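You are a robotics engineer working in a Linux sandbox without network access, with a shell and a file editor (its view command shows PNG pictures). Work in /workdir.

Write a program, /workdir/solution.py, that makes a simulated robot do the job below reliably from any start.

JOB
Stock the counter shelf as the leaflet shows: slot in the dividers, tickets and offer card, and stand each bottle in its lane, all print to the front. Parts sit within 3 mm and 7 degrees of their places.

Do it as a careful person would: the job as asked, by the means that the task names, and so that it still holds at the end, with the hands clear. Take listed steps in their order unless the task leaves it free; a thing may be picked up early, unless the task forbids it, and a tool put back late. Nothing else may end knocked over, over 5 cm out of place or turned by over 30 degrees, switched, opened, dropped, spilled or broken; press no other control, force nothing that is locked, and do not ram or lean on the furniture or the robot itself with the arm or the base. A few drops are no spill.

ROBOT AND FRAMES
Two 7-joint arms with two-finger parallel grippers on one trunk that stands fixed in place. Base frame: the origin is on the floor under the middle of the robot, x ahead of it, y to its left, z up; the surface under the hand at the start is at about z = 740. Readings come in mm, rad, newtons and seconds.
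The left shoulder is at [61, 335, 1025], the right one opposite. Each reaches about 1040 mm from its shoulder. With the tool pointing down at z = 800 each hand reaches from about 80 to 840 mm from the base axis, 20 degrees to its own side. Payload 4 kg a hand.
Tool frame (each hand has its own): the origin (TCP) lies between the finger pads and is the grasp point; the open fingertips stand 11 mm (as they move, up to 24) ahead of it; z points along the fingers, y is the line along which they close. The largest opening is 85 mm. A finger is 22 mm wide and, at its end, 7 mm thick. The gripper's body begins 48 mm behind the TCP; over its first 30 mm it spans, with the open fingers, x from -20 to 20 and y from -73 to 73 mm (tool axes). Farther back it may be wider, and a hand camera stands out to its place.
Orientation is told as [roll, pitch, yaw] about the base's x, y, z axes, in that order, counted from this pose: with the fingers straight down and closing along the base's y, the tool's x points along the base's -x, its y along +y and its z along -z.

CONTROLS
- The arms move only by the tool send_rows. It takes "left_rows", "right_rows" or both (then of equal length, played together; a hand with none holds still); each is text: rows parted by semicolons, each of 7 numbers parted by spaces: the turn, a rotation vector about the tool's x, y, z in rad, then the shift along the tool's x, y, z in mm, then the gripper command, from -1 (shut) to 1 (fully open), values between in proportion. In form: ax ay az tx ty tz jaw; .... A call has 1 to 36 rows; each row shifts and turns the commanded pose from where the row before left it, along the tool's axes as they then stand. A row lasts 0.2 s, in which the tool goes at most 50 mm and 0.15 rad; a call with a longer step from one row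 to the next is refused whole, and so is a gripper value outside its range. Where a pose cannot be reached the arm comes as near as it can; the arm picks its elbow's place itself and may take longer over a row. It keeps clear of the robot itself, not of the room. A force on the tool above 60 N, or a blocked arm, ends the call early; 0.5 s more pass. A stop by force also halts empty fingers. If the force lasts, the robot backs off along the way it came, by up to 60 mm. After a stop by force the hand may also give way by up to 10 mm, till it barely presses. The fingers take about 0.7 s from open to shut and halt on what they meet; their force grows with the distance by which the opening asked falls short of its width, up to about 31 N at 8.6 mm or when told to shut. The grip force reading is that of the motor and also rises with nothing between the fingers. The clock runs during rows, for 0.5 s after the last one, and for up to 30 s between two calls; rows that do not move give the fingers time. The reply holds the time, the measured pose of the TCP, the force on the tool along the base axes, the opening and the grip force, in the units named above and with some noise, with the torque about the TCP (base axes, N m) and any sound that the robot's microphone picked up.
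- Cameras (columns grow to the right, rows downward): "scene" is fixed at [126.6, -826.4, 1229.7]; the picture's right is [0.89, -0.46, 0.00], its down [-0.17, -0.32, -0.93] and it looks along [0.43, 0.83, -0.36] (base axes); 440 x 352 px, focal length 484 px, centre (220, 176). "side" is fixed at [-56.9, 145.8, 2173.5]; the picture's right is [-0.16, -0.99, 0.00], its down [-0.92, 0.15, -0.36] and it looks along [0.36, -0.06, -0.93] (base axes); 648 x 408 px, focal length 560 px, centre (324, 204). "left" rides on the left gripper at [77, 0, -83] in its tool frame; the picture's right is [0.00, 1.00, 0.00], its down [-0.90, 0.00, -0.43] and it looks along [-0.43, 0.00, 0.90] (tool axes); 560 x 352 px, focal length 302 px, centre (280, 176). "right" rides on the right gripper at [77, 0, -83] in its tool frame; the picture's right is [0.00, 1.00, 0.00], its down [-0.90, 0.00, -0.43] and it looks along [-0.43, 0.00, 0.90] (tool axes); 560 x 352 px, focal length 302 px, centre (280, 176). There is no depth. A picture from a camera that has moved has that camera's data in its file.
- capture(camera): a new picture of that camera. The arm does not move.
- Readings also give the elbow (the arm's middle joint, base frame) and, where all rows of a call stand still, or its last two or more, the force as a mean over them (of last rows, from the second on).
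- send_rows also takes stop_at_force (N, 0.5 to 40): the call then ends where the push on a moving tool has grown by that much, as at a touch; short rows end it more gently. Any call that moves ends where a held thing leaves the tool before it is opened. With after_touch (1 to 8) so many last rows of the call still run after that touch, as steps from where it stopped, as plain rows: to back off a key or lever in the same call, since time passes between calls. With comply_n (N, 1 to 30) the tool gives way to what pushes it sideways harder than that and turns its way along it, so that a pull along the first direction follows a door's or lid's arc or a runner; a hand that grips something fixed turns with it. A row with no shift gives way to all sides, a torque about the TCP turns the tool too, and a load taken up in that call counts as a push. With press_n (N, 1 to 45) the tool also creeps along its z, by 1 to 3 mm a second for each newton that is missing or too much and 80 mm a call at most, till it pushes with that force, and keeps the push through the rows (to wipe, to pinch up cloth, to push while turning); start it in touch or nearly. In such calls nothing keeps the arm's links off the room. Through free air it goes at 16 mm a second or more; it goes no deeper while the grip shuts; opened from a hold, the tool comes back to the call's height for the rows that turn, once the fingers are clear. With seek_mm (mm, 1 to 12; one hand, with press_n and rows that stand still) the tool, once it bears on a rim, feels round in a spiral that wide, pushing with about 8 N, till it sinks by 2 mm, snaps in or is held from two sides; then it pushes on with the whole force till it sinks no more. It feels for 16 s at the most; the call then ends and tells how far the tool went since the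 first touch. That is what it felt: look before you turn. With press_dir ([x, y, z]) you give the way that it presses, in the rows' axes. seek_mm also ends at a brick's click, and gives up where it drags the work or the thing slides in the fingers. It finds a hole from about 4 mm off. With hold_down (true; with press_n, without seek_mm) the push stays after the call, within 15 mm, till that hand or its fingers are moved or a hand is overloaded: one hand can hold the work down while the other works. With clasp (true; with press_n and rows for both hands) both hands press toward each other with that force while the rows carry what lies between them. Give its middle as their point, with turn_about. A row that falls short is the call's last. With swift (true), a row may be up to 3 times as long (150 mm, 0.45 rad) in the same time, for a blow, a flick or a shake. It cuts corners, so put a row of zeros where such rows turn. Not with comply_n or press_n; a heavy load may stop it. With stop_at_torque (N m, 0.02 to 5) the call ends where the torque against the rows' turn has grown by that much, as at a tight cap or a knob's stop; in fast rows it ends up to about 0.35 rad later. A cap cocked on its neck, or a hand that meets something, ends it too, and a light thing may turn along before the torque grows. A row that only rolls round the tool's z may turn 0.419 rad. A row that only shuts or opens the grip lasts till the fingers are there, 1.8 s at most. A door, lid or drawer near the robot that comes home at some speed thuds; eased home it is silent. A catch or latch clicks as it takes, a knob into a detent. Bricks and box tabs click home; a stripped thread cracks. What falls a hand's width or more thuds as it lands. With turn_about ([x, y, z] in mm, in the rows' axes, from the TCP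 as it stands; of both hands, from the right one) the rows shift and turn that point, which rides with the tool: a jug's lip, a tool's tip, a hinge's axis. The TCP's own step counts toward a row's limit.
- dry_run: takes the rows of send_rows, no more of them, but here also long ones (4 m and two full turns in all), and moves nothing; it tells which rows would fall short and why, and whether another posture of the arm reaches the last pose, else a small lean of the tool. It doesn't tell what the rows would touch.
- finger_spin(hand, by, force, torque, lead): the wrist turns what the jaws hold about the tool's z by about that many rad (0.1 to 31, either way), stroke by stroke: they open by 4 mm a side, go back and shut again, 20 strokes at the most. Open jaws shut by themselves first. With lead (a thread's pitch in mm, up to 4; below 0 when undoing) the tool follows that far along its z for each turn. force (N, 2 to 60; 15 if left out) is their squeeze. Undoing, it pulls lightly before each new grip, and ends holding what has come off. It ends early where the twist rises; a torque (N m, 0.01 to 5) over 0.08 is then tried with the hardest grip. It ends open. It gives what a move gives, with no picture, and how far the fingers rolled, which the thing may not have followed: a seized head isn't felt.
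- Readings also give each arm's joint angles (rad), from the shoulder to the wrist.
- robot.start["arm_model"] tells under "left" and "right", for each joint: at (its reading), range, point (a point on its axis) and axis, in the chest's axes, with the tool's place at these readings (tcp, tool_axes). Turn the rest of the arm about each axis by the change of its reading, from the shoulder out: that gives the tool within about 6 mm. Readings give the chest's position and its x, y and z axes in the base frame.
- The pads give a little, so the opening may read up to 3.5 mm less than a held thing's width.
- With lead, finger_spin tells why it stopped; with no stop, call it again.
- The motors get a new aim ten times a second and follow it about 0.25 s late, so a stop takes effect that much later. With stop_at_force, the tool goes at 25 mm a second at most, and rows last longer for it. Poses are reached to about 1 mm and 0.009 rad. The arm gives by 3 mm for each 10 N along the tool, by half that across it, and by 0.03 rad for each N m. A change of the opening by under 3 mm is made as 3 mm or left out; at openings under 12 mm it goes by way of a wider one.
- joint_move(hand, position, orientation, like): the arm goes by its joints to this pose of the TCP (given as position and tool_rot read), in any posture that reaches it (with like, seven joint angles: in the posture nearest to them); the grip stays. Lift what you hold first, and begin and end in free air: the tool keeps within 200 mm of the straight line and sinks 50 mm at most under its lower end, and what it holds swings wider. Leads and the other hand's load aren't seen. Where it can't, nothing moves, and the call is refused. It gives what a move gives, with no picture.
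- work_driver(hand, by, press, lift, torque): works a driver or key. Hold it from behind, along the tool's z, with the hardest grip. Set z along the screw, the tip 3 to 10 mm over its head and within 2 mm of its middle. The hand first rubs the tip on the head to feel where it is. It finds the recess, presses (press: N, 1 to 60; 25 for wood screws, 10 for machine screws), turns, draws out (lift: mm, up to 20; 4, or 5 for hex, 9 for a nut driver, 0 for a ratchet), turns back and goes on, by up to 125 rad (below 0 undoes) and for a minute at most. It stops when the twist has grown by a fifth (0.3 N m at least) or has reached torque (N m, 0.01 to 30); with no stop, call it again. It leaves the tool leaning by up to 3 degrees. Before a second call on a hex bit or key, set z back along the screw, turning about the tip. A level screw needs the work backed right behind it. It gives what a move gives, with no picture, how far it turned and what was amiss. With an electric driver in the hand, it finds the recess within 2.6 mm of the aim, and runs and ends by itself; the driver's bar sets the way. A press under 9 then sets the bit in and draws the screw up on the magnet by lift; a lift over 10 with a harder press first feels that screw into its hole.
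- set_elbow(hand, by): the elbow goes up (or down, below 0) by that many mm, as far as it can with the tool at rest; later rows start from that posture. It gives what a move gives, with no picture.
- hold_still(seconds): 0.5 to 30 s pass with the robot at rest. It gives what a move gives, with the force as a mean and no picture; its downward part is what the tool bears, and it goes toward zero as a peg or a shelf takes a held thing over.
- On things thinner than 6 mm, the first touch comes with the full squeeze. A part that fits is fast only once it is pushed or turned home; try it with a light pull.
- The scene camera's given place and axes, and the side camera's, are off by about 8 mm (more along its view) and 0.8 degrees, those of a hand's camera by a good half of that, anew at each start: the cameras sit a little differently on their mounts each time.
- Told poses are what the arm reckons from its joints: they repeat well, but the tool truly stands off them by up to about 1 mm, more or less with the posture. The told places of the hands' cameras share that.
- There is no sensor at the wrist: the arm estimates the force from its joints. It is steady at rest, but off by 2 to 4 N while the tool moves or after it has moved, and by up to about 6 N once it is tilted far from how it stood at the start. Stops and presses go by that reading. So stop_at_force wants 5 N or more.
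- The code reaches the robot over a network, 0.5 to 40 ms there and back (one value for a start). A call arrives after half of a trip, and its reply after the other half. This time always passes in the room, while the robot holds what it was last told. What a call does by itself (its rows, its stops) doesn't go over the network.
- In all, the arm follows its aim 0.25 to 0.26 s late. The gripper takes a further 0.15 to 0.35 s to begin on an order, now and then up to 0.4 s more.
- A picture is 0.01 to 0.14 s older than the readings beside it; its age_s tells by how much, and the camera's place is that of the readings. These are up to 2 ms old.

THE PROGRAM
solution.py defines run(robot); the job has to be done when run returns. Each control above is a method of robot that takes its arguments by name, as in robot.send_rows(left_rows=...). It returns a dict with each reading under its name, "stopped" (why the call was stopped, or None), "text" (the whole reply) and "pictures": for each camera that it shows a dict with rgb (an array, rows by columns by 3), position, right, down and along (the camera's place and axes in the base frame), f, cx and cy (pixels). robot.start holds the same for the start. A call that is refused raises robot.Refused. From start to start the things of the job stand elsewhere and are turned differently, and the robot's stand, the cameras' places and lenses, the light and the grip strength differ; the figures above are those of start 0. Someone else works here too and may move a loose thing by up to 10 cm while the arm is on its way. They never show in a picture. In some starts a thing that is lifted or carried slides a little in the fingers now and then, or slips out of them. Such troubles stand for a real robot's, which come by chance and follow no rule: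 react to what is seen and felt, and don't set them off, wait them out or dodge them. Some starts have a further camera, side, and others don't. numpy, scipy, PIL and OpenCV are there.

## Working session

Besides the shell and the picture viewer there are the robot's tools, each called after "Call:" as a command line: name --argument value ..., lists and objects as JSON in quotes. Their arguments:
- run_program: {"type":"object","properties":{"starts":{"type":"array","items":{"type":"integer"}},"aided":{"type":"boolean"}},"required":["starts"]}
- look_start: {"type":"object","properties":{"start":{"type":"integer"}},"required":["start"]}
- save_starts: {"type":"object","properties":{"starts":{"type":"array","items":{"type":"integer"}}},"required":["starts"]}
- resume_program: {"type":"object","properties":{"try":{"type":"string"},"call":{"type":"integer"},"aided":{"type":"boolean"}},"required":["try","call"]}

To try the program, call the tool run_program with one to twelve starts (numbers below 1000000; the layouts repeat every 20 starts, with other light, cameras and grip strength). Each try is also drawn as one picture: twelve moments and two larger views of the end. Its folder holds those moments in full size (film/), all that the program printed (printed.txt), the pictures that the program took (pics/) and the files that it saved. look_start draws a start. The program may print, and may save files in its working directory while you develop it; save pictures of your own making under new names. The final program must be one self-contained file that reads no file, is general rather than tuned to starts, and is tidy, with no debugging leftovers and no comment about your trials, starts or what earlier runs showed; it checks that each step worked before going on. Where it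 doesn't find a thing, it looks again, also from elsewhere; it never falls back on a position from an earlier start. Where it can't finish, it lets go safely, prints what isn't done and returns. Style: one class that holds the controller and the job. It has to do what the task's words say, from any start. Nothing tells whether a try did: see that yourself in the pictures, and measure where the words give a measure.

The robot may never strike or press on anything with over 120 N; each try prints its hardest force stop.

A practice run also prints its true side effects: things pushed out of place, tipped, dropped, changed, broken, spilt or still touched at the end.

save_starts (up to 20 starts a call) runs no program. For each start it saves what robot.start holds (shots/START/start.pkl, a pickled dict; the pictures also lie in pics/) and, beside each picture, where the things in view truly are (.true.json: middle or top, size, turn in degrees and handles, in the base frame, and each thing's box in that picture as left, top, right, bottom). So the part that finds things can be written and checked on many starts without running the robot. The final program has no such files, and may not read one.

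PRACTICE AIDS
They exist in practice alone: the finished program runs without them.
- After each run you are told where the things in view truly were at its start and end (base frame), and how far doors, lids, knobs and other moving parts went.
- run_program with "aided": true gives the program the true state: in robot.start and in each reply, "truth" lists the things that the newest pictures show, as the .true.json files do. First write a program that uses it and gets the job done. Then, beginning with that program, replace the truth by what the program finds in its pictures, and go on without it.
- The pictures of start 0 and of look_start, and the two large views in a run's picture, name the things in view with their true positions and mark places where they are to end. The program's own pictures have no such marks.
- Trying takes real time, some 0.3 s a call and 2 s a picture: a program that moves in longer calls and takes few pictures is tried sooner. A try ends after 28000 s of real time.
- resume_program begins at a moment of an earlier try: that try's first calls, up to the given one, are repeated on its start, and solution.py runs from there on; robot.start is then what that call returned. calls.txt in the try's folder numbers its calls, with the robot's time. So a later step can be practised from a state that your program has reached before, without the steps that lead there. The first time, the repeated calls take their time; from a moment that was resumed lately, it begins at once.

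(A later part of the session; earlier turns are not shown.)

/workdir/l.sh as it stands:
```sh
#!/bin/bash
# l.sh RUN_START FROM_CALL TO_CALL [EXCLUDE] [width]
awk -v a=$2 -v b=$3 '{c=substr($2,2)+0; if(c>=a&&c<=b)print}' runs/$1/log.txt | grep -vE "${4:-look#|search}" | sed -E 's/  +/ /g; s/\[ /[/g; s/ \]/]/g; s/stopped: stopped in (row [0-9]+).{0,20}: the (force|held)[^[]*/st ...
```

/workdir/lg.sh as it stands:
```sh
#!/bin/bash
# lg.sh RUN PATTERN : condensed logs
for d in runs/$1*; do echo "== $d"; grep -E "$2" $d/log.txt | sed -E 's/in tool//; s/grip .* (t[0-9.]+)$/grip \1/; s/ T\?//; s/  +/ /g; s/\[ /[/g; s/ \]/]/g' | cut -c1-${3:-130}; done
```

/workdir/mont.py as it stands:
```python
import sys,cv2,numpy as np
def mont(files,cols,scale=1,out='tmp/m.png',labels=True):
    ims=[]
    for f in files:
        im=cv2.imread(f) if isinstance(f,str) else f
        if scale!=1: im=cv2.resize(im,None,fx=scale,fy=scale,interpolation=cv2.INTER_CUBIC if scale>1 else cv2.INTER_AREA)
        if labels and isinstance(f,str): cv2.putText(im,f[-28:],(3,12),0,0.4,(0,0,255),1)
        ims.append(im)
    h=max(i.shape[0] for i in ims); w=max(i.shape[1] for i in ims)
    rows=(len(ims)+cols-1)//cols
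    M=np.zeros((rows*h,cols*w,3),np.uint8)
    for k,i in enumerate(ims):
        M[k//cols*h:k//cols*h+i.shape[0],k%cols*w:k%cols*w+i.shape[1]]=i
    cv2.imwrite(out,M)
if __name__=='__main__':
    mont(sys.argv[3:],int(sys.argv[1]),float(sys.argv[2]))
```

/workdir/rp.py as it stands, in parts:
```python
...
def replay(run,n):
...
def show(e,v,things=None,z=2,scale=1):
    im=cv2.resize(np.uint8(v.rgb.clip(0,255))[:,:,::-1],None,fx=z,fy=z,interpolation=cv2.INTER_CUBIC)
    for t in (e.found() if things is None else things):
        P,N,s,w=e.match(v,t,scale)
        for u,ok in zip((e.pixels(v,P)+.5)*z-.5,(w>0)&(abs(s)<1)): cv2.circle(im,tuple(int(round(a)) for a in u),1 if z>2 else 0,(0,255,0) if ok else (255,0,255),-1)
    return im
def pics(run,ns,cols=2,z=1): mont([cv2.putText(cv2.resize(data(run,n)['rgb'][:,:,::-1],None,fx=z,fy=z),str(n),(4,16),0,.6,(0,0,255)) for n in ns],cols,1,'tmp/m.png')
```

Call:
run_program --starts '[56,57,60,61,62,63,64,65,66,67,68,69]' --aided true

```text
start 56: the program ran to its end; ended at 1602 s after 895 calls; force stops 0; side effects: none; picture: runs/032_start56/film.png
truly, at the start (base frame, mm): counter shelf middle [634.0, 38.0, 827.0], turned -84.0 degrees; shelf divider middle [414.0, 179.0, 776.0], turned -89.0 degrees; shelf divider middle [452.0, 180.0, 776.0], turned -89.0 degrees; shelf divider middle [416.0, 77.0, 776.0], turned -89.0 degrees; shelf divider middle [454.0, 78.0, 776.0], turned -89.0 degrees; shelf ticket middle [458.0, -104.0, 768.0], turned -89.0 degrees; shelf ticket middle [418.0, -25.0, 768.0], turned -89.0 degrees; shelf ticket middle [495.0, -63.0, 768.0], turned -89.0 degrees; shelf ticket middle [420.0, -105.0, 768.0], turned -89.0 degrees; shelf ticket middle [456.0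, -24.0, 768.0], turned -89.0 degrees; special offer card middle [491.0, 130.0, 787.0], turned -89.0 degrees; small toilet gel bottle middle [511.0, -220.0, 819.0], turned 99.0 degrees; small toilet gel bottle middle [615.0, -319.0, 819.0], turned 108.0 degrees; small floor cleaner bottle middle [513.0, -329.0, 819.0], turned -13.0 degrees; small floor cleaner bottle middle [679.0, -227.0, 819.0], turned -123.0 degrees; small dish liquid bottle middle [594.0, -230.0, 819.0], turned 42.0 degrees
truly, at the end (base frame, mm): counter shelf middle [634.0, 38.0, 827.0], turned -84.0 degrees; shelf divider middle [645.0, -64.0, 776.0], turned 6.0 degrees; shelf divider middle [623.0, 139.0, 776.0], turned 6.0 degrees; shelf divider middle [638.0, 4.0, 776.0], turned 6.0 degrees; shelf divider middle [629.0, 71.0, 776.0], turned 6.0 degrees; shelf ticket middle [553.0, 166.0, 768.0], turned -83.0 degrees; shelf ticket middle [561.0, 98.0, 768.0], turned -84.0 degrees; shelf ticket middle [568.0, 31.0, 768.0], turned -84.0 degrees; shelf ticket middle [583.0, -104.0, 768.0], turned -84.0 degrees; shelf ticket middle [576.0, -36.0, 768.0], turned -84.0 degrees; special offer card middle [700.0, 46.0, 940.0], turned -83.0 degrees; small toilet gel bottle middle [639.0, 173.0, 823.0], turned -83.0 degrees; small toilet gel bottle middle [599.0, 170.0, 823.0], turned -83.0 degrees; small floor cleaner bottle middle [606.0, 103.0, 823.0], turned -83.0 degrees; small floor cleaner bottle middle [646.0, 109.0, 823.0], turned -84.0 degrees; small dish liquid bottle middle [655.0, 39.0, 823.0], turned -83.0 degrees
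Setback: the right hand has lost its part

start 57: the program ran to its end; ended at 2262 s after 1206 calls; force stops 0; side effects: none; picture: runs/032_start57/film.png
truly, at the start (base frame, mm): counter shelf middle [477.0, 80.0, 827.0], turned -97.0 degrees; shelf divider middle [262.0, 223.0, 776.0], turned -88.0 degrees; shelf divider middle [300.0, 224.0, 776.0], turned -88.0 degrees; shelf divider middle [265.0, 121.0, 776.0], turned -88.0 degrees; shelf divider middle [303.0, 122.0, 776.0], turned -88.0 degrees; shelf ticket middle [309.0, -60.0, 768.0], turned -88.0 degrees; shelf ticket middle [268.0, 19.0, 768.0], turned -88.0 degrees; shelf ticket middle [346.0, -19.0, 768.0], turned -88.0 degrees; shelf ticket middle [271.0, -61.0, 768.0], turned -88.0 degrees; shelf ticket middle [306.0, 20.0, 768.0], turned -88.0 degrees; special offer card middle [340.0, 174.0, 787.0], turned -88.0 degrees; small toilet gel bottle middle [333.0, -183.0, 819.0], turned -69.0 degrees; small toilet gel bottle middle [419.0, -278.0, 819.0], turned 111.0 degrees; small floor cleaner bottle middle [337.0, -292.0, 819.0], turned 22.0 degrees; small floor cleaner bottle middle [503.0, -181.0, 819.0], turned -124.0 degrees; small dish liquid bottle middle [418.0, -182.0, 819.0], turned 41.0 degrees
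truly, at the end (base frame, mm): counter shelf middle [477.0, 80.0, 827.0], turned -97.0 degrees; shelf divider middle [463.0, -21.0, 776.0], turned -7.0 degrees; shelf divider middle [489.0, 181.0, 776.0], turned -7.0 degrees; shelf divider middle [472.0, 46.0, 776.0], turned -7.0 degrees; shelf divider middle [481.0, 114.0, 776.0], turned 173.0 degrees; shelf ticket middle [428.0, 223.0, 768.0], turned -97.0 degrees; shelf ticket middle [420.0, 155.0, 768.0], turned -97.0 degrees; shelf ticket middle [411.0, 88.0, 768.0], turned -97.0 degrees; shelf ticket middle [395.0, -47.0, 768.0], turned -97.0 degrees; shelf ticket middle [403.0, 22.0, 768.0], turned -97.0 degrees; special offer card middle [543.0, 73.0, 940.0], turned -97.0 degrees; small toilet gel bottle middle [515.0, 212.0, 823.0], turned -97.0 degrees; small toilet gel bottle middle [475.0, 218.0, 823.0], turned -98.0 degrees; small floor cleaner bottle middle [464.0, 151.0, 823.0], turned -97.0 degrees; small floor cleaner bottle middle [504.0, 144.0, 823.0], turned -97.0 degrees; small dish liquid bottle middle [499.0, 78.0, 823.0], turned -96.0 degrees
Setback: the right hand has lost its part
Setback: the right hand has lost its part
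Setback: the fingers missed the divider 3
Setback: the right hand fell short by 12 mm
Setback: the left hand has lost its part
Setback: the left hand has lost its part

start 60: the program ran to its end; ended at 1586 s after 827 calls; force stops 0; side effects: none; picture: runs/032_start60/film.png
truly, at the start (base frame, mm): counter shelf middle [577.0, 26.0, 827.0], turned 85.0 degrees; shelf divider middle [340.0, 150.0, 776.0], turned -84.0 degrees; shelf divider middle [377.0, 155.0, 776.0], turned -84.0 degrees; shelf divider middle [351.0, 49.0, 776.0], turned -84.0 degrees; shelf divider middle [388.0, 53.0, 776.0], turned -84.0 degrees; shelf ticket middle [408.0, -128.0, 768.0], turned -84.0 degrees; shelf ticket middle [362.0, -52.0, 768.0], turned -84.0 degrees; shelf ticket middle [441.0, -84.0, 768.0], turned -84.0 degrees; shelf ticket middle [370.0, -132.0, 768.0], turned -84.0 degrees; shelf ticket middle [399.0, -48.0, 768.0], turned -84.0 degrees; special offer card middle [421.0, 108.0, 787.0], turned -84.0 degrees; small toilet gel bottle middle [452.0, -243.0, 819.0], turned -64.0 degrees; small toilet gel bottle middle [547.0, -329.0, 819.0], turned 116.0 degrees; small floor cleaner bottle middle [463.0, -338.0, 819.0], turned -9.0 degrees; small floor cleaner bottle middle [621.0, -224.0, 819.0], turned -119.0 degrees; small dish liquid bottle middle [546.0, -216.0, 819.0], turned -130.0 degrees
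truly, at the end (base frame, mm): counter shelf middle [577.0, 26.0, 827.0], turned 85.0 degrees; shelf divider middle [585.0, 128.0, 776.0], turned 175.0 degrees; shelf divider middle [579.0, 60.0, 776.0], turned 175.0 degrees; shelf divider middle [574.0, -7.0, 776.0], turned 175.0 degrees; shelf divider middle [569.0, -76.0, 776.0], turned 175.0 degrees; shelf ticket middle [631.0, -116.0, 768.0], turned 85.0 degrees; shelf ticket middle [636.0, -48.0, 768.0], turned 85.0 degrees; shelf ticket middle [643.0, 20.0, 768.0], turned 85.0 degrees; shelf ticket middle [654.0, 157.0, 768.0], turned 85.0 degrees; shelf ticket middle [649.0, 89.0, 768.0], turned 85.0 degrees; special offer card middle [511.0, 31.0, 940.0], turned 85.0 degrees; small toilet gel bottle middle [543.0, -108.0, 823.0], turned 85.0 degrees; small toilet gel bottle middle [587.0, -112.0, 823.0], turned 85.0 degrees; small floor cleaner bottle middle [591.0, -44.0, 823.0], turned 85.0 degrees; small floor cleaner bottle middle [551.0, -40.0, 823.0], turned 85.0 degrees; small dish liquid bottle middle [555.0, 28.0, 823.0], turned 86.0 degrees
Setback: the rack is not to be seen
Setback: the right hand has lost its part

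start 61: the program ran to its end; ended at 1958 s after 1026 calls; force stops 0; side effects: none; picture: runs/032_start61/film.png
truly, at the start (base frame, mm): counter shelf middle [620.0, 19.0, 827.0], turned -94.0 degrees; shelf divider middle [440.0, 192.0, 776.0], turned -96.0 degrees; shelf divider middle [478.0, 188.0, 776.0], turned -96.0 degrees; shelf divider middle [429.0, 91.0, 776.0], turned -96.0 degrees; shelf divider middle [466.0, 86.0, 776.0], turned -96.0 degrees; shelf ticket middle [447.0, -95.0, 768.0], turned -96.0 degrees; shelf ticket middle [418.0, -11.0, 768.0], turned -96.0 degrees; shelf ticket middle [489.0, -59.0, 768.0], turned -96.0 degrees; shelf ticket middle [409.0, -90.0, 768.0], turned -96.0 degrees; shelf ticket middle [455.0, -15.0, 768.0], turned -96.0 degrees; special offer card middle [510.0, 133.0, 787.0], turned -96.0 degrees; small toilet gel bottle middle [484.0, -230.0, 819.0], turned -73.0 degrees; small toilet gel bottle middle [582.0, -335.0, 819.0], turned -103.0 degrees; small floor cleaner bottle middle [480.0, -326.0, 819.0], turned -18.0 degrees; small floor cleaner bottle middle [665.0, -232.0, 819.0], turned -146.0 degrees; small dish liquid bottle middle [569.0, -234.0, 819.0], turned 37.0 degrees
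truly, at the end (base frame, mm): counter shelf middle [620.0, 19.0, 827.0], turned -94.0 degrees; shelf divider middle [614.0, -83.0, 776.0], turned -4.0 degrees; shelf divider middle [627.0, 121.0, 776.0], turned -4.0 degrees; shelf divider middle [619.0, -15.0, 776.0], turned -4.0 degrees; shelf divider middle [623.0, 53.0, 776.0], turned -4.0 degrees; shelf ticket middle [563.0, 159.0, 768.0], turned -93.0 degrees; shelf ticket middle [559.0, 90.0, 768.0], turned -94.0 degrees; shelf ticket middle [555.0, 22.0, 768.0], turned -93.0 degrees; shelf ticket middle [546.0, -112.0, 768.0], turned -94.0 degrees; shelf ticket middle [550.0, -45.0, 768.0], turned -93.0 degrees; special offer card middle [686.0, 15.0, 940.0], turned -94.0 degrees; small toilet gel bottle middle [650.0, 155.0, 823.0], turned -92.0 degrees; small toilet gel bottle middle [608.0, 157.0, 823.0], turned -93.0 degrees; small floor cleaner bottle middle [606.0, 88.0, 823.0], turned -93.0 degrees; small floor cleaner bottle middle [645.0, 84.0, 823.0], turned -94.0 degrees; small dish liquid bottle middle [641.0, 17.0, 823.0], turned -93.0 degrees
Setback: the ticket 3 is not as it was
Setback: the left hand has lost its part
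Setback: the left hand has lost its part
Setback: the left hand has lost its part

start 62: the program ran to its end; ended at 1334 s after 648 calls; force stops 0; side effects: none; picture: runs/032_start62/film.png
truly, at the start (base frame, mm): counter shelf middle [596.0, 27.0, 827.0], turned -85.0 degrees; shelf divider middle [381.0, 161.0, 776.0], turned -88.0 degrees; shelf divider middle [418.0, 162.0, 776.0], turned -88.0 degrees; shelf divider middle [384.0, 59.0, 776.0], turned -88.0 degrees; shelf divider middle [422.0, 60.0, 776.0], turned -88.0 degrees; shelf ticket middle [427.0, -122.0, 768.0], turned -88.0 degrees; shelf ticket middle [387.0, -43.0, 768.0], turned -88.0 degrees; shelf ticket middle [464.0, -81.0, 768.0], turned -88.0 degrees; shelf ticket middle [389.0, -123.0, 768.0], turned -88.0 degrees; shelf ticket middle [425.0, -42.0, 768.0], turned -88.0 degrees; special offer card middle [458.0, 112.0, 787.0], turned -88.0 degrees; small toilet gel bottle middle [449.0, -236.0, 819.0], turned -24.0 degrees; small toilet gel bottle middle [551.0, -337.0, 819.0], turned 111.0 degrees; small floor cleaner bottle middle [466.0, -338.0, 819.0], turned -14.0 degrees; small floor cleaner bottle middle [634.0, -240.0, 819.0], turned -124.0 degrees; small dish liquid bottle middle [549.0, -241.0, 819.0], turned 41.0 degrees
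truly, at the end (base frame, mm): counter shelf middle [596.0, 27.0, 827.0], turned -85.0 degrees; shelf divider middle [606.0, -74.0, 776.0], turned 5.0 degrees; shelf divider middle [586.0, 128.0, 776.0], turned 5.0 degrees; shelf divider middle [598.0, -7.0, 776.0], turned 5.0 degrees; shelf divider middle [593.0, 61.0, 776.0], turned 5.0 degrees; shelf ticket middle [518.0, 157.0, 768.0], turned -85.0 degrees; shelf ticket middle [524.0, 88.0, 768.0], turned -85.0 degrees; shelf ticket middle [532.0, 21.0, 768.0], turned -85.0 degrees; shelf ticket middle [543.0, -114.0, 768.0], turned -85.0 degrees; shelf ticket middle [537.0, -46.0, 768.0], turned -85.0 degrees; special offer card middle [457.0, 112.0, 787.0], turned -88.0 degrees; small toilet gel bottle middle [449.0, -236.0, 819.0], turned -24.0 degrees; small toilet gel bottle middle [551.0, -337.0, 819.0], turned 111.0 degrees; small floor cleaner bottle middle [466.0, -338.0, 819.0], turned -14.0 degrees; small floor cleaner bottle middle [634.0, -240.0, 819.0], turned -124.0 degrees; small dish liquid bottle middle [549.0, -241.0, 819.0], turned 41.0 degrees
Setback: the red bottle 9 does not go into its place
Setback: the right hand has lost its part
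Setback: the left hand missed the red bottle 9
Setback: the red bottle 9 is not seen in the right hand
Setback: the left hand finds no way
Setback: the red bottle 9 is not seen in the right hand
Setback: the red bottle 9 is not seen in the right hand
Setback: the red bottle 9 is not seen in the right hand
Setback: the red bottle 9 is not seen in the right hand
Setback: the red bottle 9 is not seen in the right hand
Setback: the red bottle 9 is not seen in the right hand
Setback: the red bottle 9 is not seen in the right hand
Setback: the red bottle 9 is not seen in the right hand
Setback: the red bottle 9 is not seen in the right hand
Setback: the red bottle 9 is not seen in the right hand
Setback: the red bottle 9 is not seen in the right hand
Stopped, as there were too many setbacks. Not done: red bottle, red bottle, blue bottle, green bottle, yellow bottle, red bottle, red bottle, blue bottle, green bottle, yellow bottle, card.

start 63: the program ran to its end; ended at 1335 s after 723 calls; force stops 0; side effects: none; picture: runs/032_start63/film.png
truly, at the start (base frame, mm): counter shelf middle [519.0, -35.0, 827.0], turned -77.0 degrees; shelf divider middle [303.0, 84.0, 776.0], turned -86.0 degrees; shelf divider middle [341.0, 87.0, 776.0], turned -86.0 degrees; shelf divider middle [310.0, -18.0, 776.0], turned -86.0 degrees; shelf divider middle [348.0, -15.0, 776.0], turned -86.0 degrees; shelf ticket middle [361.0, -196.0, 768.0], turned -86.0 degrees; shelf ticket middle [317.0, -119.0, 768.0], turned -86.0 degrees; shelf ticket middle [396.0, -154.0, 768.0], turned -86.0 degrees; shelf ticket middle [323.0, -199.0, 768.0], turned -86.0 degrees; shelf ticket middle [355.0, -117.0, 768.0], turned -86.0 degrees; special offer card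 middle [382.0, 39.0, 787.0], turned -86.0 degrees; small toilet gel bottle middle [386.0, -336.0, 819.0], turned -68.0 degrees; small toilet gel bottle middle [475.0, -429.0, 819.0], turned 112.0 degrees; small floor cleaner bottle middle [396.0, -450.0, 819.0], turned 86.0 degrees; small floor cleaner bottle middle [556.0, -329.0, 819.0], turned -123.0 degrees; small dish liquid bottle middle [455.0, -310.0, 819.0], turned -140.0 degrees
truly, at the end (base frame, mm): counter shelf middle [519.0, -35.0, 827.0], turned -77.0 degrees; shelf divider middle [542.0, -135.0, 776.0], turned 13.0 degrees; shelf divider middle [497.0, 65.0, 776.0], turned 13.0 degrees; shelf divider middle [527.0, -68.0, 776.0], turned 13.0 degrees; shelf divider middle [513.0, -2.0, 776.0], turned 13.0 degrees; shelf ticket middle [425.0, 83.0, 768.0], turned -77.0 degrees; shelf ticket middle [440.0, 16.0, 768.0], turned -77.0 degrees; shelf ticket middle [455.0, -50.0, 768.0], turned -77.0 degrees; shelf ticket middle [485.0, -182.0, 768.0], turned -77.0 degrees; shelf ticket middle [470.0, -116.0, 768.0], turned -76.0 degrees; special offer card middle [380.0, 38.0, 787.0], turned -86.0 degrees; small toilet gel bottle middle [509.0, 103.0, 823.0], turned -78.0 degrees; small toilet gel bottle middle [475.0, -429.0, 819.0], turned 112.0 degrees; small floor cleaner bottle middle [396.0, -450.0, 819.0], turned 86.0 degrees; small floor cleaner bottle middle [525.0, 37.0, 823.0], turned -78.0 degrees; small dish liquid bottle middle [539.0, -32.0, 823.0], turned -78.0 degrees
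Stopped, as the red bottle 9 is nowhere to be seen. Not done: red bottle, blue bottle, green bottle, yellow bottle, card.

start 64: the program ran to its end; ended at 1568 s after 878 calls; force stops 0; side effects: none; picture: runs/032_start64/film.png
truly, at the start (base frame, mm): counter shelf middle [528.0, 38.0, 827.0], turned -94.0 degrees; shelf divider middle [351.0, 160.0, 776.0], turned -100.0 degrees; shelf divider middle [389.0, 154.0, 776.0], turned -100.0 degrees; shelf divider middle [334.0, 60.0, 776.0], turned -100.0 degrees; shelf divider middle [371.0, 53.0, 776.0], turned -100.0 degrees; shelf ticket middle [340.0, -126.0, 768.0], turned -100.0 degrees; shelf ticket middle [316.0, -41.0, 768.0], turned -100.0 degrees; shelf ticket middle [384.0, -93.0, 768.0], turned -100.0 degrees; shelf ticket middle [302.0, -119.0, 768.0], turned -100.0 degrees; shelf ticket middle [353.0, -47.0, 768.0], turned -100.0 degrees; special offer card middle [417.0, 97.0, 787.0], turned -100.0 degrees; small toilet gel bottle middle [366.0, -259.0, 819.0], turned -72.0 degrees; small toilet gel bottle middle [448.0, -357.0, 819.0], turned 108.0 degrees; small floor cleaner bottle middle [363.0, -355.0, 819.0], turned -17.0 degrees; small floor cleaner bottle middle [536.0, -264.0, 819.0], turned -127.0 degrees; small dish liquid bottle middle [451.0, -261.0, 819.0], turned 38.0 degrees
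truly, at the end (base frame, mm): counter shelf middle [528.0, 38.0, 827.0], turned -94.0 degrees; shelf divider middle [520.0, -64.0, 776.0], turned -4.0 degrees; shelf divider middle [534.0, 139.0, 776.0], turned -4.0 degrees; shelf divider middle [526.0, 4.0, 776.0], turned -4.0 degrees; shelf divider middle [531.0, 72.0, 776.0], turned -4.0 degrees; shelf ticket middle [471.0, 178.0, 768.0], turned -94.0 degrees; shelf ticket middle [467.0, 111.0, 768.0], turned -94.0 degrees; shelf ticket middle [462.0, 43.0, 768.0], turned -94.0 degrees; shelf ticket middle [452.0, -94.0, 768.0], turned -94.0 degrees; shelf ticket middle [457.0, -25.0, 768.0], turned -94.0 degrees; special offer card middle [594.0, 32.0, 940.0], turned -94.0 degrees; small toilet gel bottle middle [557.0, 171.0, 823.0], turned -93.0 degrees; small toilet gel bottle middle [518.0, 173.0, 823.0], turned -92.0 degrees; small floor cleaner bottle middle [510.0, 107.0, 823.0], turned -94.0 degrees; small floor cleaner bottle middle [554.0, 103.0, 823.0], turned -93.0 degrees; small dish liquid bottle middle [549.0, 38.0, 823.0], turned -94.0 degrees
Setback: the ticket 3 is not as it was
Setback: the left hand has lost its part
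Setback: the left hand has lost its part
Setback: the right hand has lost its part

start 65: the program ran to its end; ended at 2573 s after 1365 calls; force stops 0; side effects: none; picture: runs/032_start65/film.png
truly, at the start (base frame, mm): counter shelf middle [559.0, -101.0, 827.0], turned -103.0 degrees; shelf divider middle [355.0, 43.0, 776.0], turned -95.0 degrees; shelf divider middle [392.0, 39.0, 776.0], turned -95.0 degrees; shelf divider middle [345.0, -59.0, 776.0], turned -95.0 degrees; shelf divider middle [383.0, -63.0, 776.0], turned -95.0 degrees; shelf ticket middle [366.0, -244.0, 768.0], turned -95.0 degrees; shelf ticket middle [335.0, -161.0, 768.0], turned -95.0 degrees; shelf ticket middle [407.0, -208.0, 768.0], turned -95.0 degrees; shelf ticket middle [328.0, -240.0, 768.0], turned -95.0 degrees; shelf ticket middle [373.0, -164.0, 768.0], turned -95.0 degrees; special offer card middle [425.0, -15.0, 787.0], turned -95.0 degrees; small toilet gel bottle middle [400.0, -386.0, 819.0], turned -69.0 degrees; small toilet gel bottle middle [487.0, -480.0, 819.0], turned 111.0 degrees; small floor cleaner bottle middle [402.0, -482.0, 819.0], turned -14.0 degrees; small floor cleaner bottle middle [570.0, -382.0, 819.0], turned -124.0 degrees; small dish liquid bottle middle [480.0, -360.0, 819.0], turned -158.0 degrees
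truly, at the end (base frame, mm): counter shelf middle [559.0, -101.0, 827.0], turned -103.0 degrees; shelf divider middle [535.0, -200.0, 776.0], turned -13.0 degrees; shelf divider middle [581.0, -1.0, 776.0], turned -13.0 degrees; shelf divider middle [551.0, -134.0, 776.0], turned -13.0 degrees; shelf divider middle [567.0, -67.0, 776.0], turned -13.0 degrees; shelf ticket middle [525.0, 47.0, 768.0], turned -103.0 degrees; shelf ticket middle [510.0, -20.0, 768.0], turned -103.0 degrees; shelf ticket middle [495.0, -85.0, 768.0], turned -103.0 degrees; shelf ticket middle [464.0, -218.0, 768.0], turned -103.0 degrees; shelf ticket middle [479.0, -151.0, 768.0], turned -104.0 degrees; special offer card middle [623.0, -116.0, 940.0], turned -103.0 degrees; small toilet gel bottle middle [569.0, 36.0, 823.0], turned -103.0 degrees; small toilet gel bottle middle [609.0, 27.0, 823.0], turned -103.0 degrees; small floor cleaner bottle middle [554.0, -29.0, 823.0], turned -103.0 degrees; small floor cleaner bottle middle [594.0, -37.0, 823.0], turned -103.0 degrees; small dish liquid bottle middle [579.0, -106.0, 823.0], turned -102.0 degrees
Setback: the right hand has lost its part
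Setback: the right hand has lost its part
Setback: the right hand finds no way

start 66: the program ran to its end; ended at 1855 s after 1024 calls; force stops 0; side effects: none; picture: runs/032_start66/film.png
truly, at the start (base frame, mm): counter shelf middle [631.0, 41.0, 827.0], turned -87.0 degrees; shelf divider middle [407.0, 127.0, 776.0], turned -83.0 degrees; shelf divider middle [445.0, 131.0, 776.0], turned -83.0 degrees; shelf divider middle [419.0, 26.0, 776.0], turned -83.0 degrees; shelf divider middle [457.0, 30.0, 776.0], turned -83.0 degrees; shelf ticket middle [478.0, -151.0, 768.0], turned -83.0 degrees; shelf ticket middle [431.0, -76.0, 768.0], turned -83.0 degrees; shelf ticket middle [511.0, -107.0, 768.0], turned -83.0 degrees; shelf ticket middle [441.0, -155.0, 768.0], turned -83.0 degrees; shelf ticket middle [469.0, -71.0, 768.0], turned -83.0 degrees; special offer card middle [489.0, 85.0, 787.0], turned -83.0 degrees; small toilet gel bottle middle [529.0, -291.0, 819.0], turned -56.0 degrees; small toilet gel bottle middle [634.0, -364.0, 819.0], turned 124.0 degrees; small floor cleaner bottle middle [551.0, -384.0, 819.0], turned -1.0 degrees; small floor cleaner bottle middle [694.0, -251.0, 819.0], turned -111.0 degrees; small dish liquid bottle middle [612.0, -271.0, 819.0], turned 54.0 degrees
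truly, at the end (base frame, mm): counter shelf middle [631.0, 41.0, 827.0], turned -87.0 degrees; shelf divider middle [636.0, -60.0, 776.0], turned 3.0 degrees; shelf divider middle [626.0, 143.0, 776.0], turned 2.0 degrees; shelf divider middle [632.0, 8.0, 776.0], turned 3.0 degrees; shelf divider middle [629.0, 75.0, 776.0], turned 2.0 degrees; shelf ticket middle [559.0, 174.0, 768.0], turned -87.0 degrees; shelf ticket middle [561.0, 106.0, 768.0], turned -88.0 degrees; shelf ticket middle [565.0, 38.0, 768.0], turned -88.0 degrees; shelf ticket middle [571.0, -97.0, 768.0], turned -88.0 degrees; shelf ticket middle [567.0, -29.0, 768.0], turned -88.0 degrees; special offer card middle [697.0, 44.0, 940.0], turned -87.0 degrees; small toilet gel bottle middle [643.0, 180.0, 823.0], turned -87.0 degrees; small toilet gel bottle middle [605.0, 178.0, 823.0], turned -88.0 degrees; small floor cleaner bottle middle [608.0, 109.0, 823.0], turned -87.0 degrees; small floor cleaner bottle middle [648.0, 112.0, 823.0], turned -88.0 degrees; small dish liquid bottle middle [652.0, 44.0, 823.0], turned -88.0 degrees
Setback: the right hand has lost its part
Setback: the right hand has lost its part
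Setback: the right hand has lost its part

start 67: the program ran to its end; ended at 1538 s after 870 calls; force stops 0; side effects: none; picture: runs/032_start67/film.png
truly, at the start (base frame, mm): counter shelf middle [548.0, 54.0, 827.0], turned -90.0 degrees; shelf divider middle [340.0, 172.0, 776.0], turned -88.0 degrees; shelf divider middle [378.0, 173.0, 776.0], turned -88.0 degrees; shelf divider middle [343.0, 70.0, 776.0], turned -88.0 degrees; shelf divider middle [381.0, 71.0, 776.0], turned -88.0 degrees; shelf ticket middle [386.0, -111.0, 768.0], turned -88.0 degrees; shelf ticket middle [346.0, -32.0, 768.0], turned -88.0 degrees; shelf ticket middle [423.0, -70.0, 768.0], turned -88.0 degrees; shelf ticket middle [348.0, -112.0, 768.0], turned -88.0 degrees; shelf ticket middle [383.0, -31.0, 768.0], turned -88.0 degrees; special offer card middle [417.0, 123.0, 787.0], turned -88.0 degrees; small toilet gel bottle middle [437.0, -245.0, 819.0], turned -69.0 degrees; small toilet gel bottle middle [525.0, -339.0, 819.0], turned 111.0 degrees; small floor cleaner bottle middle [440.0, -341.0, 819.0], turned -14.0 degrees; small floor cleaner bottle middle [607.0, -241.0, 819.0], turned -124.0 degrees; small dish liquid bottle middle [514.0, -222.0, 819.0], turned 71.0 degrees
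truly, at the end (base frame, mm): counter shelf middle [548.0, 54.0, 827.0], turned -90.0 degrees; shelf divider middle [549.0, -48.0, 776.0], turned 0.0 degrees; shelf divider middle [547.0, 157.0, 776.0], turned 0.0 degrees; shelf divider middle [548.0, 21.0, 776.0], turned 0.0 degrees; shelf divider middle [549.0, 89.0, 776.0], turned 0.0 degrees; shelf ticket middle [481.0, 189.0, 768.0], turned -90.0 degrees; shelf ticket middle [482.0, 121.0, 768.0], turned -90.0 degrees; shelf ticket middle [483.0, 55.0, 768.0], turned -89.0 degrees; shelf ticket middle [483.0, -82.0, 768.0], turned -89.0 degrees; shelf ticket middle [483.0, -13.0, 768.0], turned -90.0 degrees; special offer card middle [615.0, 55.0, 940.0], turned -89.0 degrees; small toilet gel bottle middle [569.0, 191.0, 823.0], turned -90.0 degrees; small toilet gel bottle middle [527.0, 190.0, 823.0], turned -89.0 degrees; small floor cleaner bottle middle [529.0, 123.0, 823.0], turned -90.0 degrees; small floor cleaner bottle middle [568.0, 123.0, 823.0], turned -90.0 degrees; small dish liquid bottle middle [568.0, 55.0, 823.0], turned -89.0 degrees
Setback: the right hand has lost its part
Setback: the left hand has lost its part
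Setback: the left hand has lost its part

start 68: the program ran to its end; ended at 1669 s after 931 calls; force stops 0; side effects: none; picture: runs/032_start68/film.png
truly, at the start (base frame, mm): counter shelf middle [551.0, -22.0, 827.0], turned -95.0 degrees; shelf divider middle [342.0, 147.0, 776.0], turned -93.0 degrees; shelf divider middle [380.0, 144.0, 776.0], turned -93.0 degrees; shelf divider middle [336.0, 45.0, 776.0], turned -93.0 degrees; shelf divider middle [374.0, 43.0, 776.0], turned -93.0 degrees; shelf ticket middle [364.0, -139.0, 768.0], turned -93.0 degrees; shelf ticket middle [330.0, -57.0, 768.0], turned -93.0 degrees; shelf ticket middle [404.0, -101.0, 768.0], turned -93.0 degrees; shelf ticket middle [326.0, -137.0, 768.0], turned -93.0 degrees; shelf ticket middle [368.0, -59.0, 768.0], turned -93.0 degrees; special offer card middle [415.0, 91.0, 787.0], turned -93.0 degrees; small toilet gel bottle middle [402.0, -242.0, 819.0], turned 39.0 degrees; small toilet gel bottle middle [472.0, -367.0, 819.0], turned -14.0 degrees; small floor cleaner bottle middle [395.0, -354.0, 819.0], turned -18.0 degrees; small floor cleaner bottle middle [569.0, -267.0, 819.0], turned -128.0 degrees; small dish liquid bottle middle [490.0, -248.0, 819.0], turned 10.0 degrees
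truly, at the end (base frame, mm): counter shelf middle [551.0, -22.0, 827.0], turned -95.0 degrees; shelf divider middle [542.0, -123.0, 776.0], turned -5.0 degrees; shelf divider middle [554.0, 12.0, 776.0], turned -4.0 degrees; shelf divider middle [547.0, -56.0, 776.0], turned -5.0 degrees; shelf divider middle [559.0, 80.0, 776.0], turned -5.0 degrees; shelf ticket middle [497.0, 120.0, 768.0], turned -95.0 degrees; shelf ticket middle [490.0, 51.0, 768.0], turned -95.0 degrees; shelf ticket middle [485.0, -17.0, 768.0], turned -94.0 degrees; shelf ticket middle [474.0, -153.0, 768.0], turned -95.0 degrees; shelf ticket middle [480.0, -83.0, 768.0], turned -95.0 degrees; special offer card middle [617.0, -27.0, 940.0], turned -95.0 degrees; small toilet gel bottle middle [582.0, 112.0, 823.0], turned -94.0 degrees; small toilet gel bottle middle [540.0, 116.0, 823.0], turned -94.0 degrees; small floor cleaner bottle middle [535.0, 50.0, 823.0], turned -95.0 degrees; small floor cleaner bottle middle [577.0, 45.0, 823.0], turned -94.0 degrees; small dish liquid bottle middle [571.0, -25.0, 823.0], turned -93.0 degrees
Setback: the left hand fell short by 109 mm
Setback: the left hand fell short by 23 mm

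start 69: the program ran to its end; ended at 1493 s after 838 calls; force stops 0; side effects: none; picture: runs/032_start69/film.png
truly, at the start (base frame, mm): counter shelf middle [647.0, 17.0, 827.0], turned -97.0 degrees; shelf divider middle [457.0, 176.0, 776.0], turned -95.0 degrees; shelf divider middle [495.0, 173.0, 776.0], turned -95.0 degrees; shelf divider middle [447.0, 75.0, 776.0], turned -95.0 degrees; shelf divider middle [485.0, 71.0, 776.0], turned -95.0 degrees; shelf ticket middle [468.0, -110.0, 768.0], turned -95.0 degrees; shelf ticket middle [438.0, -27.0, 768.0], turned -95.0 degrees; shelf ticket middle [509.0, -74.0, 768.0], turned -95.0 degrees; shelf ticket middle [430.0, -106.0, 768.0], turned -95.0 degrees; shelf ticket middle [475.0, -30.0, 768.0], turned -95.0 degrees; special offer card middle [528.0, 118.0, 787.0], turned -95.0 degrees; small toilet gel bottle middle [512.0, -249.0, 819.0], turned -74.0 degrees; small toilet gel bottle middle [592.0, -333.0, 819.0], turned 6.0 degrees; small floor cleaner bottle middle [506.0, -345.0, 819.0], turned -19.0 degrees; small floor cleaner bottle middle [682.0, -260.0, 819.0], turned -129.0 degrees; small dish liquid bottle middle [597.0, -255.0, 819.0], turned 36.0 degrees
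truly, at the end (base frame, mm): counter shelf middle [647.0, 17.0, 827.0], turned -97.0 degrees; shelf divider middle [635.0, -84.0, 776.0], turned -7.0 degrees; shelf divider middle [659.0, 118.0, 776.0], turned -7.0 degrees; shelf divider middle [642.0, -16.0, 776.0], turned -7.0 degrees; shelf divider middle [651.0, 51.0, 776.0], turned -7.0 degrees; shelf ticket middle [597.0, 160.0, 768.0], turned -97.0 degrees; shelf ticket middle [589.0, 92.0, 768.0], turned -97.0 degrees; shelf ticket middle [581.0, 26.0, 768.0], turned -97.0 degrees; shelf ticket middle [565.0, -110.0, 768.0], turned -97.0 degrees; shelf ticket middle [573.0, -42.0, 768.0], turned -97.0 degrees; special offer card middle [712.0, 10.0, 940.0], turned -97.0 degrees; small toilet gel bottle middle [682.0, 150.0, 823.0], turned -97.0 degrees; small toilet gel bottle middle [642.0, 156.0, 823.0], turned -96.0 degrees; small floor cleaner bottle middle [635.0, 89.0, 823.0], turned -96.0 degrees; small floor cleaner bottle middle [674.0, 83.0, 823.0], turned -97.0 degrees; small dish liquid bottle middle [667.0, 16.0, 823.0], turned -96.0 degrees
```

```bash
cd /workdir; ./lg.sh 032 "FINAL" 260; grep -nE "PICK red bottle|red bottle" runs/032_start62/log.txt | grep PICK | cut -c1-150; ./l.sh 032_start62 300 520 "search|fit shelf" 140 | head -90
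```

```text
== runs/032_start56
1602 c895 FINAL d0.8 d1.5 d0.2 d0.5 t0.5 t0.6 t0.6 t1.2 t1.1 b? b? b(-0.6,-2.8|1) b(-0.8,1.0|0) b(0.4,-1.3|1) b? b? b(0.5,-1.3|1) b(0.0,-0.5|1) b? c0.6
== runs/032_start57
2262 c1206 FINAL d0.9 d0.3 d0.8 d1.3 t0.8 t1.0 t0.6 t1.5 t0.7 b? b? b(0.6,-0.7|0) b(-1.8,-1.3|0) b(1.5,0.8|1) b? b? b(1.4,0.3|-1) b(-1.2,0.6|0) b? c1.3
== runs/032_start60
1586 c827 FINAL d1.0 d1.0 d1.0 d1.0 t0.5 t1.0 t0.5 t1.0 t1.3 b? b? b(1.5,0.1|0) b(-0.5,-0.2|0) b(1.5,-0.1|1) b? b? b(-1.5,0.2|0) b(0.5,0.3|0) b? c0.8
== runs/032_start61
1958 c1026 FINAL d0.7 d0.9 d1.1 d0.3 t0.7 t1.4 t1.5 t0.4 t1.2 b? b? b(0.9,1.2|2) b(0.3,-1.8|0) b(0.5,-0.7|1) b? b? b(0.1,0.6|1) b(2.4,-0.2|1) b? c0.2
== runs/032_start62
1334 c648 FINAL d1.2 d0.1 d1.1 d1.2 t0.4 t1.1 t1.9 t1.2 t1.1 b? b? b? b? b? b? b? b? b? b? c?
== runs/032_start63
1335 c723 FINAL d0.9 d1.6 d0.5 d0.3 t1.0 t1.1 t0.6 t0.5 t0.8 b? b? b(0.5,0.3|-1) b(1.3,0.6|-1) b(-0.4,-1.5|-1) b? b? b? b? b? c?
== runs/032_start64
1568 c878 FINAL d1.7 d0.5 d0.5 d0.6 t1.3 t0.5 t0.5 t0.5 t0.9 b? b? b(-1.2,-1.7|1) b(0.7,-1.5|1) b(0.3,1.5|0) b? b? b(0.9,-2.5|2) b(-2.3,-0.7|0) b? c1.2
== runs/032_start65
2572 c1365 FINAL d1.4 d0.8 d0.3 d0.9 t0.8 t0.6 t1.1 t1.4 t1.0 b? b? b(-1.1,-0.4|0) b(-1.1,2.1|0) b(0.0,-0.3|1) b? b? b(-0.9,-0.7|0) b(-0.7,0.8|0) b? c0.5
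== runs/032_start66
1855 c1024 FINAL d0.6 d0.5 d1.2 d1.3 t0.6 t1.1 t0.4 t1.4 t1.2 b? b? b(-2.6,2.0|0) b(-0.6,2.0|-1) b(0.5,2.1|-1) b? b? b(0.5,1.6|-1) b(0.5,0.7|0) b? c0.3
== runs/032_start67
1538 c870 FINAL d0.9 d1.4 d1.1 d0.7 t1.3 t1.1 t1.7 t1.7 t1.0 b? b? b(0.9,0.5|0) b(-0.3,0.7|0) b(-0.6,0.9|1) b? b? b(0.1,-0.3|1) b(1.9,0.9|0) b? c1.1
== runs/032_start68
1669 c931 FINAL d0.5 d0.2 d1.2 d1.1 t0.9 t1.0 t0.6 t1.6 t0.7 b? b? b(-0.8,-0.3|1) b(-0.2,0.7|1) b(-0.4,-1.3|2) b? b? b(-1.8,0.2|1) b(-1.3,2.2|0) b? c0.5
== runs/032_start69
1493 c838 FINAL d0.6 d0.2 d1.3 d0.6 t0.8 t0.9 t1.2 t0.9 t0.7 b? b? b(-1.7,-0.2|0) b(-1.7,0.6|0) b(-0.6,1.4|1) b? b? b(-1.0,1.0|1) b(0.1,1.9|1) b? c1.2
235: 550 c304 PICK red bottle 9 red right 0.24 [471.7 254.4 761.4] y-85.6 t90.0 grip [ -9.1   0.  -64.9] y-0.0 t45.0
c304 look#46 right [436.9 -123.3 952.8] y5.1 t17.2 w 14.8 q567 [0.8 0.9 1.9] model 2.1 s0.38
c304 fit ticket 2 69/77 b0.76 d [-0. 0.6 -0.1] [0. 0.2 -0.] Terr [-0.6 0.4 -0.3] 0 tt0
c304 INSPECT ticket 2 True [-0. 0.6 -0.1] [0. 0.2 -0.] Terr [-0.6 0.4 -0.3] 0 tt0 real 2077 cpu 96
c304 PICK red bottle 9 red right 0.24 [471.7 254.4 761.4] y-85.6 t90.0 grip [-9.1 0. -64.9] y-0.0 t45.0
c309 look#47 right [467. 319.8 826.8] y-85.5 t44.9 w 63.2 q567 [-0.7 0.5 1.5] model 1.5 s0.39
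c309 fit red bottle 9 261/437 b0.53 d [-0.5 -1.3 1.1] [0.4 -0. 0.]
c317 held w 53.6
c329 stop row 12 force [14.8, 53.6] [[460.2, 309.6, 852.7]]
c329 LOWER 34.2
c340 stop row 12 force [14.8, 53.6] [[459.8, 309.5, 852.5]]
c340 LOWER 34.0
c350 stop row 11 force [14.8, 53.6] [[461.7, 308.2, 852.5]]
c350 LOWER 34.0
c361 stop row 11 force [14.8, 53.6] [[461.0, 310.0, 852.6]]
c361 LOWER 34.1
c372 stop row 11 force [14.8, 53.6] [[459.6, 308.2, 852.7]]
c372 LOWER 34.2
c383 stop row 11 force [14.8, 53.6] [[457.6, 311.3, 852.7]]
c383 LOWER 34.2
c394 stop row 11 force [14.8, 53.6] [[462.8, 305.7, 852.5]]
c394 LOWER 34.0
c405 stop row 11 force [14.8, 53.6] [[460.2, 308.9, 852.6]]
c405 LOWER 34.1
c405 PRINT Setback: the red bottle 9 does not go into its place
c409 stop row 26 held [14.8, 0.0] [[476.9, -9.5, 1132.0]]
c409 SOUND ['heard: thud']
c409 PRINT Setback: the right hand has lost its part
c414 look#48 right [419.4 21.1 954.6] y-20.3 t0.2 w 85.0 q567 [0.3 1.2 1.8] model 1.8 s0.15
c417 look#49 right [469.5 62.7 954.8] y-80.2 t0.2 w 85.0 q567 [0.1 1.3 0.9] model 0.8 s0.35
c420 look#50 right [538.6 26.3 954.9] y-155.1 t0.2 w 85.0 q567 [-0.1 1.4 -0.2] model -0.3 s0.49
c420 fit rack 3011/3819 b0.69 d [-0.6 -0.1 -0.2] [0. -0. -0.1] [421.6 23.4 740.] y1.7 t0.0 
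c420 fit red bottle 9 754/921 b0.78 d [1.4 -1.1 -3.3] [-0.4 5.1 7.4] [441.6 22.8 764.4] y178.4 t114.0
c420 fit red bottle 9 526/939 b0.51 d [-22.8 -3.7 1.4] [2.7 -12.1 -16.5] [589.7 14.6 829.9] y-1.5 t66.4
c420 fit red bottle 9 320/754 b0.28 d [14.6 -19.5 -2.3] [12.1 9.3 -19.5] [581.8 15.1 826.5] y178.1 t65.7
c420 fit red bottle 9 753/922 b0.78 d [0. -0. -0.] [0. 0. 0.] [441.6 22.8 764.5] y178.4 t114.0
c420 fit red bottle 9 435/735 b0.44 d [0. 0.1 -0.4] [-0.3 0.4 1.3] [441.9 22.8 764.6] y-2.4 t113.6
c428 look#51 left [465.1 -34.2 955.3] y56.8 t0.2 w 85.0 q567 [0.5 1.3 1.1] model -1.2 s0.23
c431 look#52 left [543.5 -29.4 955.3] y131.4 t0.2 w 85.0 q567 [0.3 1.4 0.1] model -0.1 s0.53
c434 look#53 left [547.3 62.8 956.4] y-137.9 t0.3 w 85.0 q567 [0. 1.3 -1.2] model 1.4 s0.28
c434 fit rack 5915/7420 b0.64 d [0.1 0.1 -0.5] [0.1 -0. 0.] [421.7 23.5 739.7] y1.7 t0.1 
c434 fit red bottle 9 521/1440 b0.32 d [-10.5 3.3 -1.3] [-1.1 -7.5 -20.9] [582.7 15.3 828.7] y178.4 t65.3
c438 look#54 left [422.9 -2.3 955.9] y20.5 t0.1 w 85.0 q567 [0.6 1.3 1.6] model -1.8 s0.17
c441 look#55 left [472. -43.4 955.] y80.3 t0.2 w 85.0 q567 [0.4 1.3 0.7] model -0.8 s0.29
c444 look#56 left [541.4 -6.6 955.2] y155.2 t0.4 w 85.0 q567 [0.2 1.3 -0.3] model 0.3 s0.44
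c444 fit rack 2980/3902 b0.60 d [0.2 0.2 -0.5] [0. -0. 0.] [421.9 23.7 739.7] y1.7 t0.0 
c444 fit red bottle 9 471/869 b0.48 d [-6.2 17.6 1.8] [-9.6 -2.7 8.5] [590.3 14.2 829.5] y-2.2 t66.5
c444 fit red bottle 9 277/685 b0.26 d [28.7 -11.1 -1.6] [10.9 12.4 9.] [582.8 14.8 827.4] y178.7 t65.9
c444 fit red bottle 9 477/867 b0.48 d [-0.1 0.2 0.] [-0.1 -0.1 0.] [590.3 14.4 829.5] y-2.1 t66.4
c444 fit red bottle 9 277/683 b0.23 d [3.3 0.4 -6.1] [-0.3 1.6 2.1] [583.4 14. 830.] y178.4 t64.9
c447 look#57 left [482.9 -25.4 955.6] y42.5 t0.2 w 85.0 q567 [0.5 1.4 1.3] model -1.5 s0.27
c450 look#58 left [531.4 19.8 964.4] y116.5 t17.2 w 85.0 q567 [0.2 0.9 0.4] model -0.5 s0.00
c453 look#59 left [588.5 48. 955.2] y-152.9 t0.3 w 85.0 q567 [0.1 1.4 -1.] model 1.1 s0.50
c453 fit rack 5732/7124 b0.65 d [-0. 0. -0.5] [0. -0. 0.] [421.9 23.7 739.7] y1.7 t0.0 
c453 fit red bottle 9 943/1776 b0.52 d [0.5 4.9 0.2] [-2.5 -0.6 -2.9] [590.2 14.4 829.6] y-2.0 t66.5
c453 fit red bottle 9 950/1779 b0.52 d [8.8 2.1 0.5] [-1.6 2.1 -6.2] [590.2 14.4 829.6] y-2.0 t66.5
c453 fit red bottle 9 945/1777 b0.52 d [-16.8 24.9 2.7] [-11.4 -10.2 -18.8] [590.2 14.4 829.4] y-2.0 t66.6
c453 fit red bottle 9 938/1772 b0.52 d [-2.9 26.8 1.2] [-15.3 -2.1 -10.1] [590.2 14.3 829.5] y-2.1 t66.5
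c453 fit red bottle 9 941/1776 b0.52 d [2.5 22.8 -0.9] [-12.1 1.3 6.8] [590.2 14.3 829.6] y-2.1 t66.5
c453 fit red bottle 9 944/1778 b0.52 d [-0. 0. 0.] [-0. -0. -0.] [590.2 14.4 829.6] y-2.0 t66.5
c453 fit red bottle 9 530/1380 b0.29 d [2.2 0.2 -7.1] [-0.2 1.1 2.1] [582.9 14.6 828.7] y178.7 t65.4
c453 LOCATE red bottle 9 red [531.2 18.1 803.9] y-2.0 t66.5 slope 24 #59
c461 look#60 right [508.5 16.4 858.] y178.1 t14.0 w 63.2 q567 [0.1 0.7 -0.9] model -1.2 s0.00
c461 fit red bottle 9 262/539 b0.40 d [-0.7 -0.8 -0.5] [-0. 0. -0.]
c465 TOUCH right gap 63 tilt 14 at [-0.4 -0.3 2.6] F [-0.8, 0.5, 0.6]
c467 TAKEN (53.6, 29.1) 53.6 True
c475 look#61 left [516.6 134.3 1090.7] y83.9 t109.5 w 85.0 q567 [-1.4 1.8 2.4] model -2.4 s0.58
c476 look#62 right [499.8 -14.5 1101.2] y-83.1 t108.4 w 53.6 q567 [-1.8 1.6 2.2] model 2.2 s0.43
c476 fit red bottle 9 347/725 b0.22 d [1.2 -0.2 -4.] [0.3 -2. -0.1] [543.4 -38.2 1150.4] y96.8 t51.3
c476 fit red bottle 9 336/722 b0.20 d [-9.6 0.3 -2.9] [-0.1 -1.7 -0.5] [542.7 -37. 1150.6] y96.1 t50.8
c476 EXAMINE right 53.6 True [3.5 0.1 -4.] [0.3 -2. -0.1] #62
c492 PRINT Setback: the left hand missed the red bottle 9
c503 look#63 left [464. 120.7 1105.2] y86.7 t111.1 w 85.0 q567 [-1.6 1.7 2.3] model -2.3 s0.52
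c504 look#64 right [475.9 -32.7 1127.7] y-83.9 t99.9 w 53.6 q567 [-1.6 1.6 1.9] model 1.9 s0.22
c504 fit red bottle 9 245/699 b0.27 d [-5.1 -0. 2.9] [-0.3 -2.3 0.5] [526.5 -50.8 1175.6] y96.2 t51.4
c504 PRINT Setback: the red bottle 9 is not seen in the right hand
c513 PRINT Setback: the left hand finds no way
```

```bash
cd /workdir && export OMP_NUM_THREADS=1 && cat > t32.py <<'E'
from rp import *
ims=[]
for n in (47,60,61,62,63,64):
    e,v=replay('032_start62',n)
    im=show(e,v,[e.by['red bottle 9']],z=3)
    ims.append(cv2.putText(cv2.resize(im,None,fx=.45,fy=.45,interpolation=cv2.INTER_AREA),str(n),(4,16),0,.6,(0,0,255)))
mont(ims,2,1,'tmp/m.png')
E
python t32.py; ls runs/032_start62/film; sed -n 318,332p runs/032_start62/calls.txt | cut -c1-250; grep -c "y-0.0 t45.0\|y0.0 t45.0" runs/03[012]*/log.txt | grep -v ":0"
```

```text
00_0s.png
01_42s.png
02_109s.png
03_170s.png
04_247s.png
05_363s.png
06_456s.png
07_631s.png
08_872s.png
09_1078s.png
10_1264s.png
11_1334s.png
318 572.1 s dry_run
319 579.8 s send_rows
320 584.1 s send_rows
321 585.0 s send_rows
322 585.9 s send_rows
323 586.9 s send_rows
324 593.0 s send_rows
325 593.7 s send_rows
326 594.6 s send_rows
327 595.5 s send_rows
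328 596.4 s send_rows
329 599.3 s send_rows
330 599.3 s dry_run
331 602.0 s send_rows
332 602.9 s send_rows
runs/030_start45/log.txt:1
runs/032_start62/log.txt:1
runs/032_start65/log.txt:1
```

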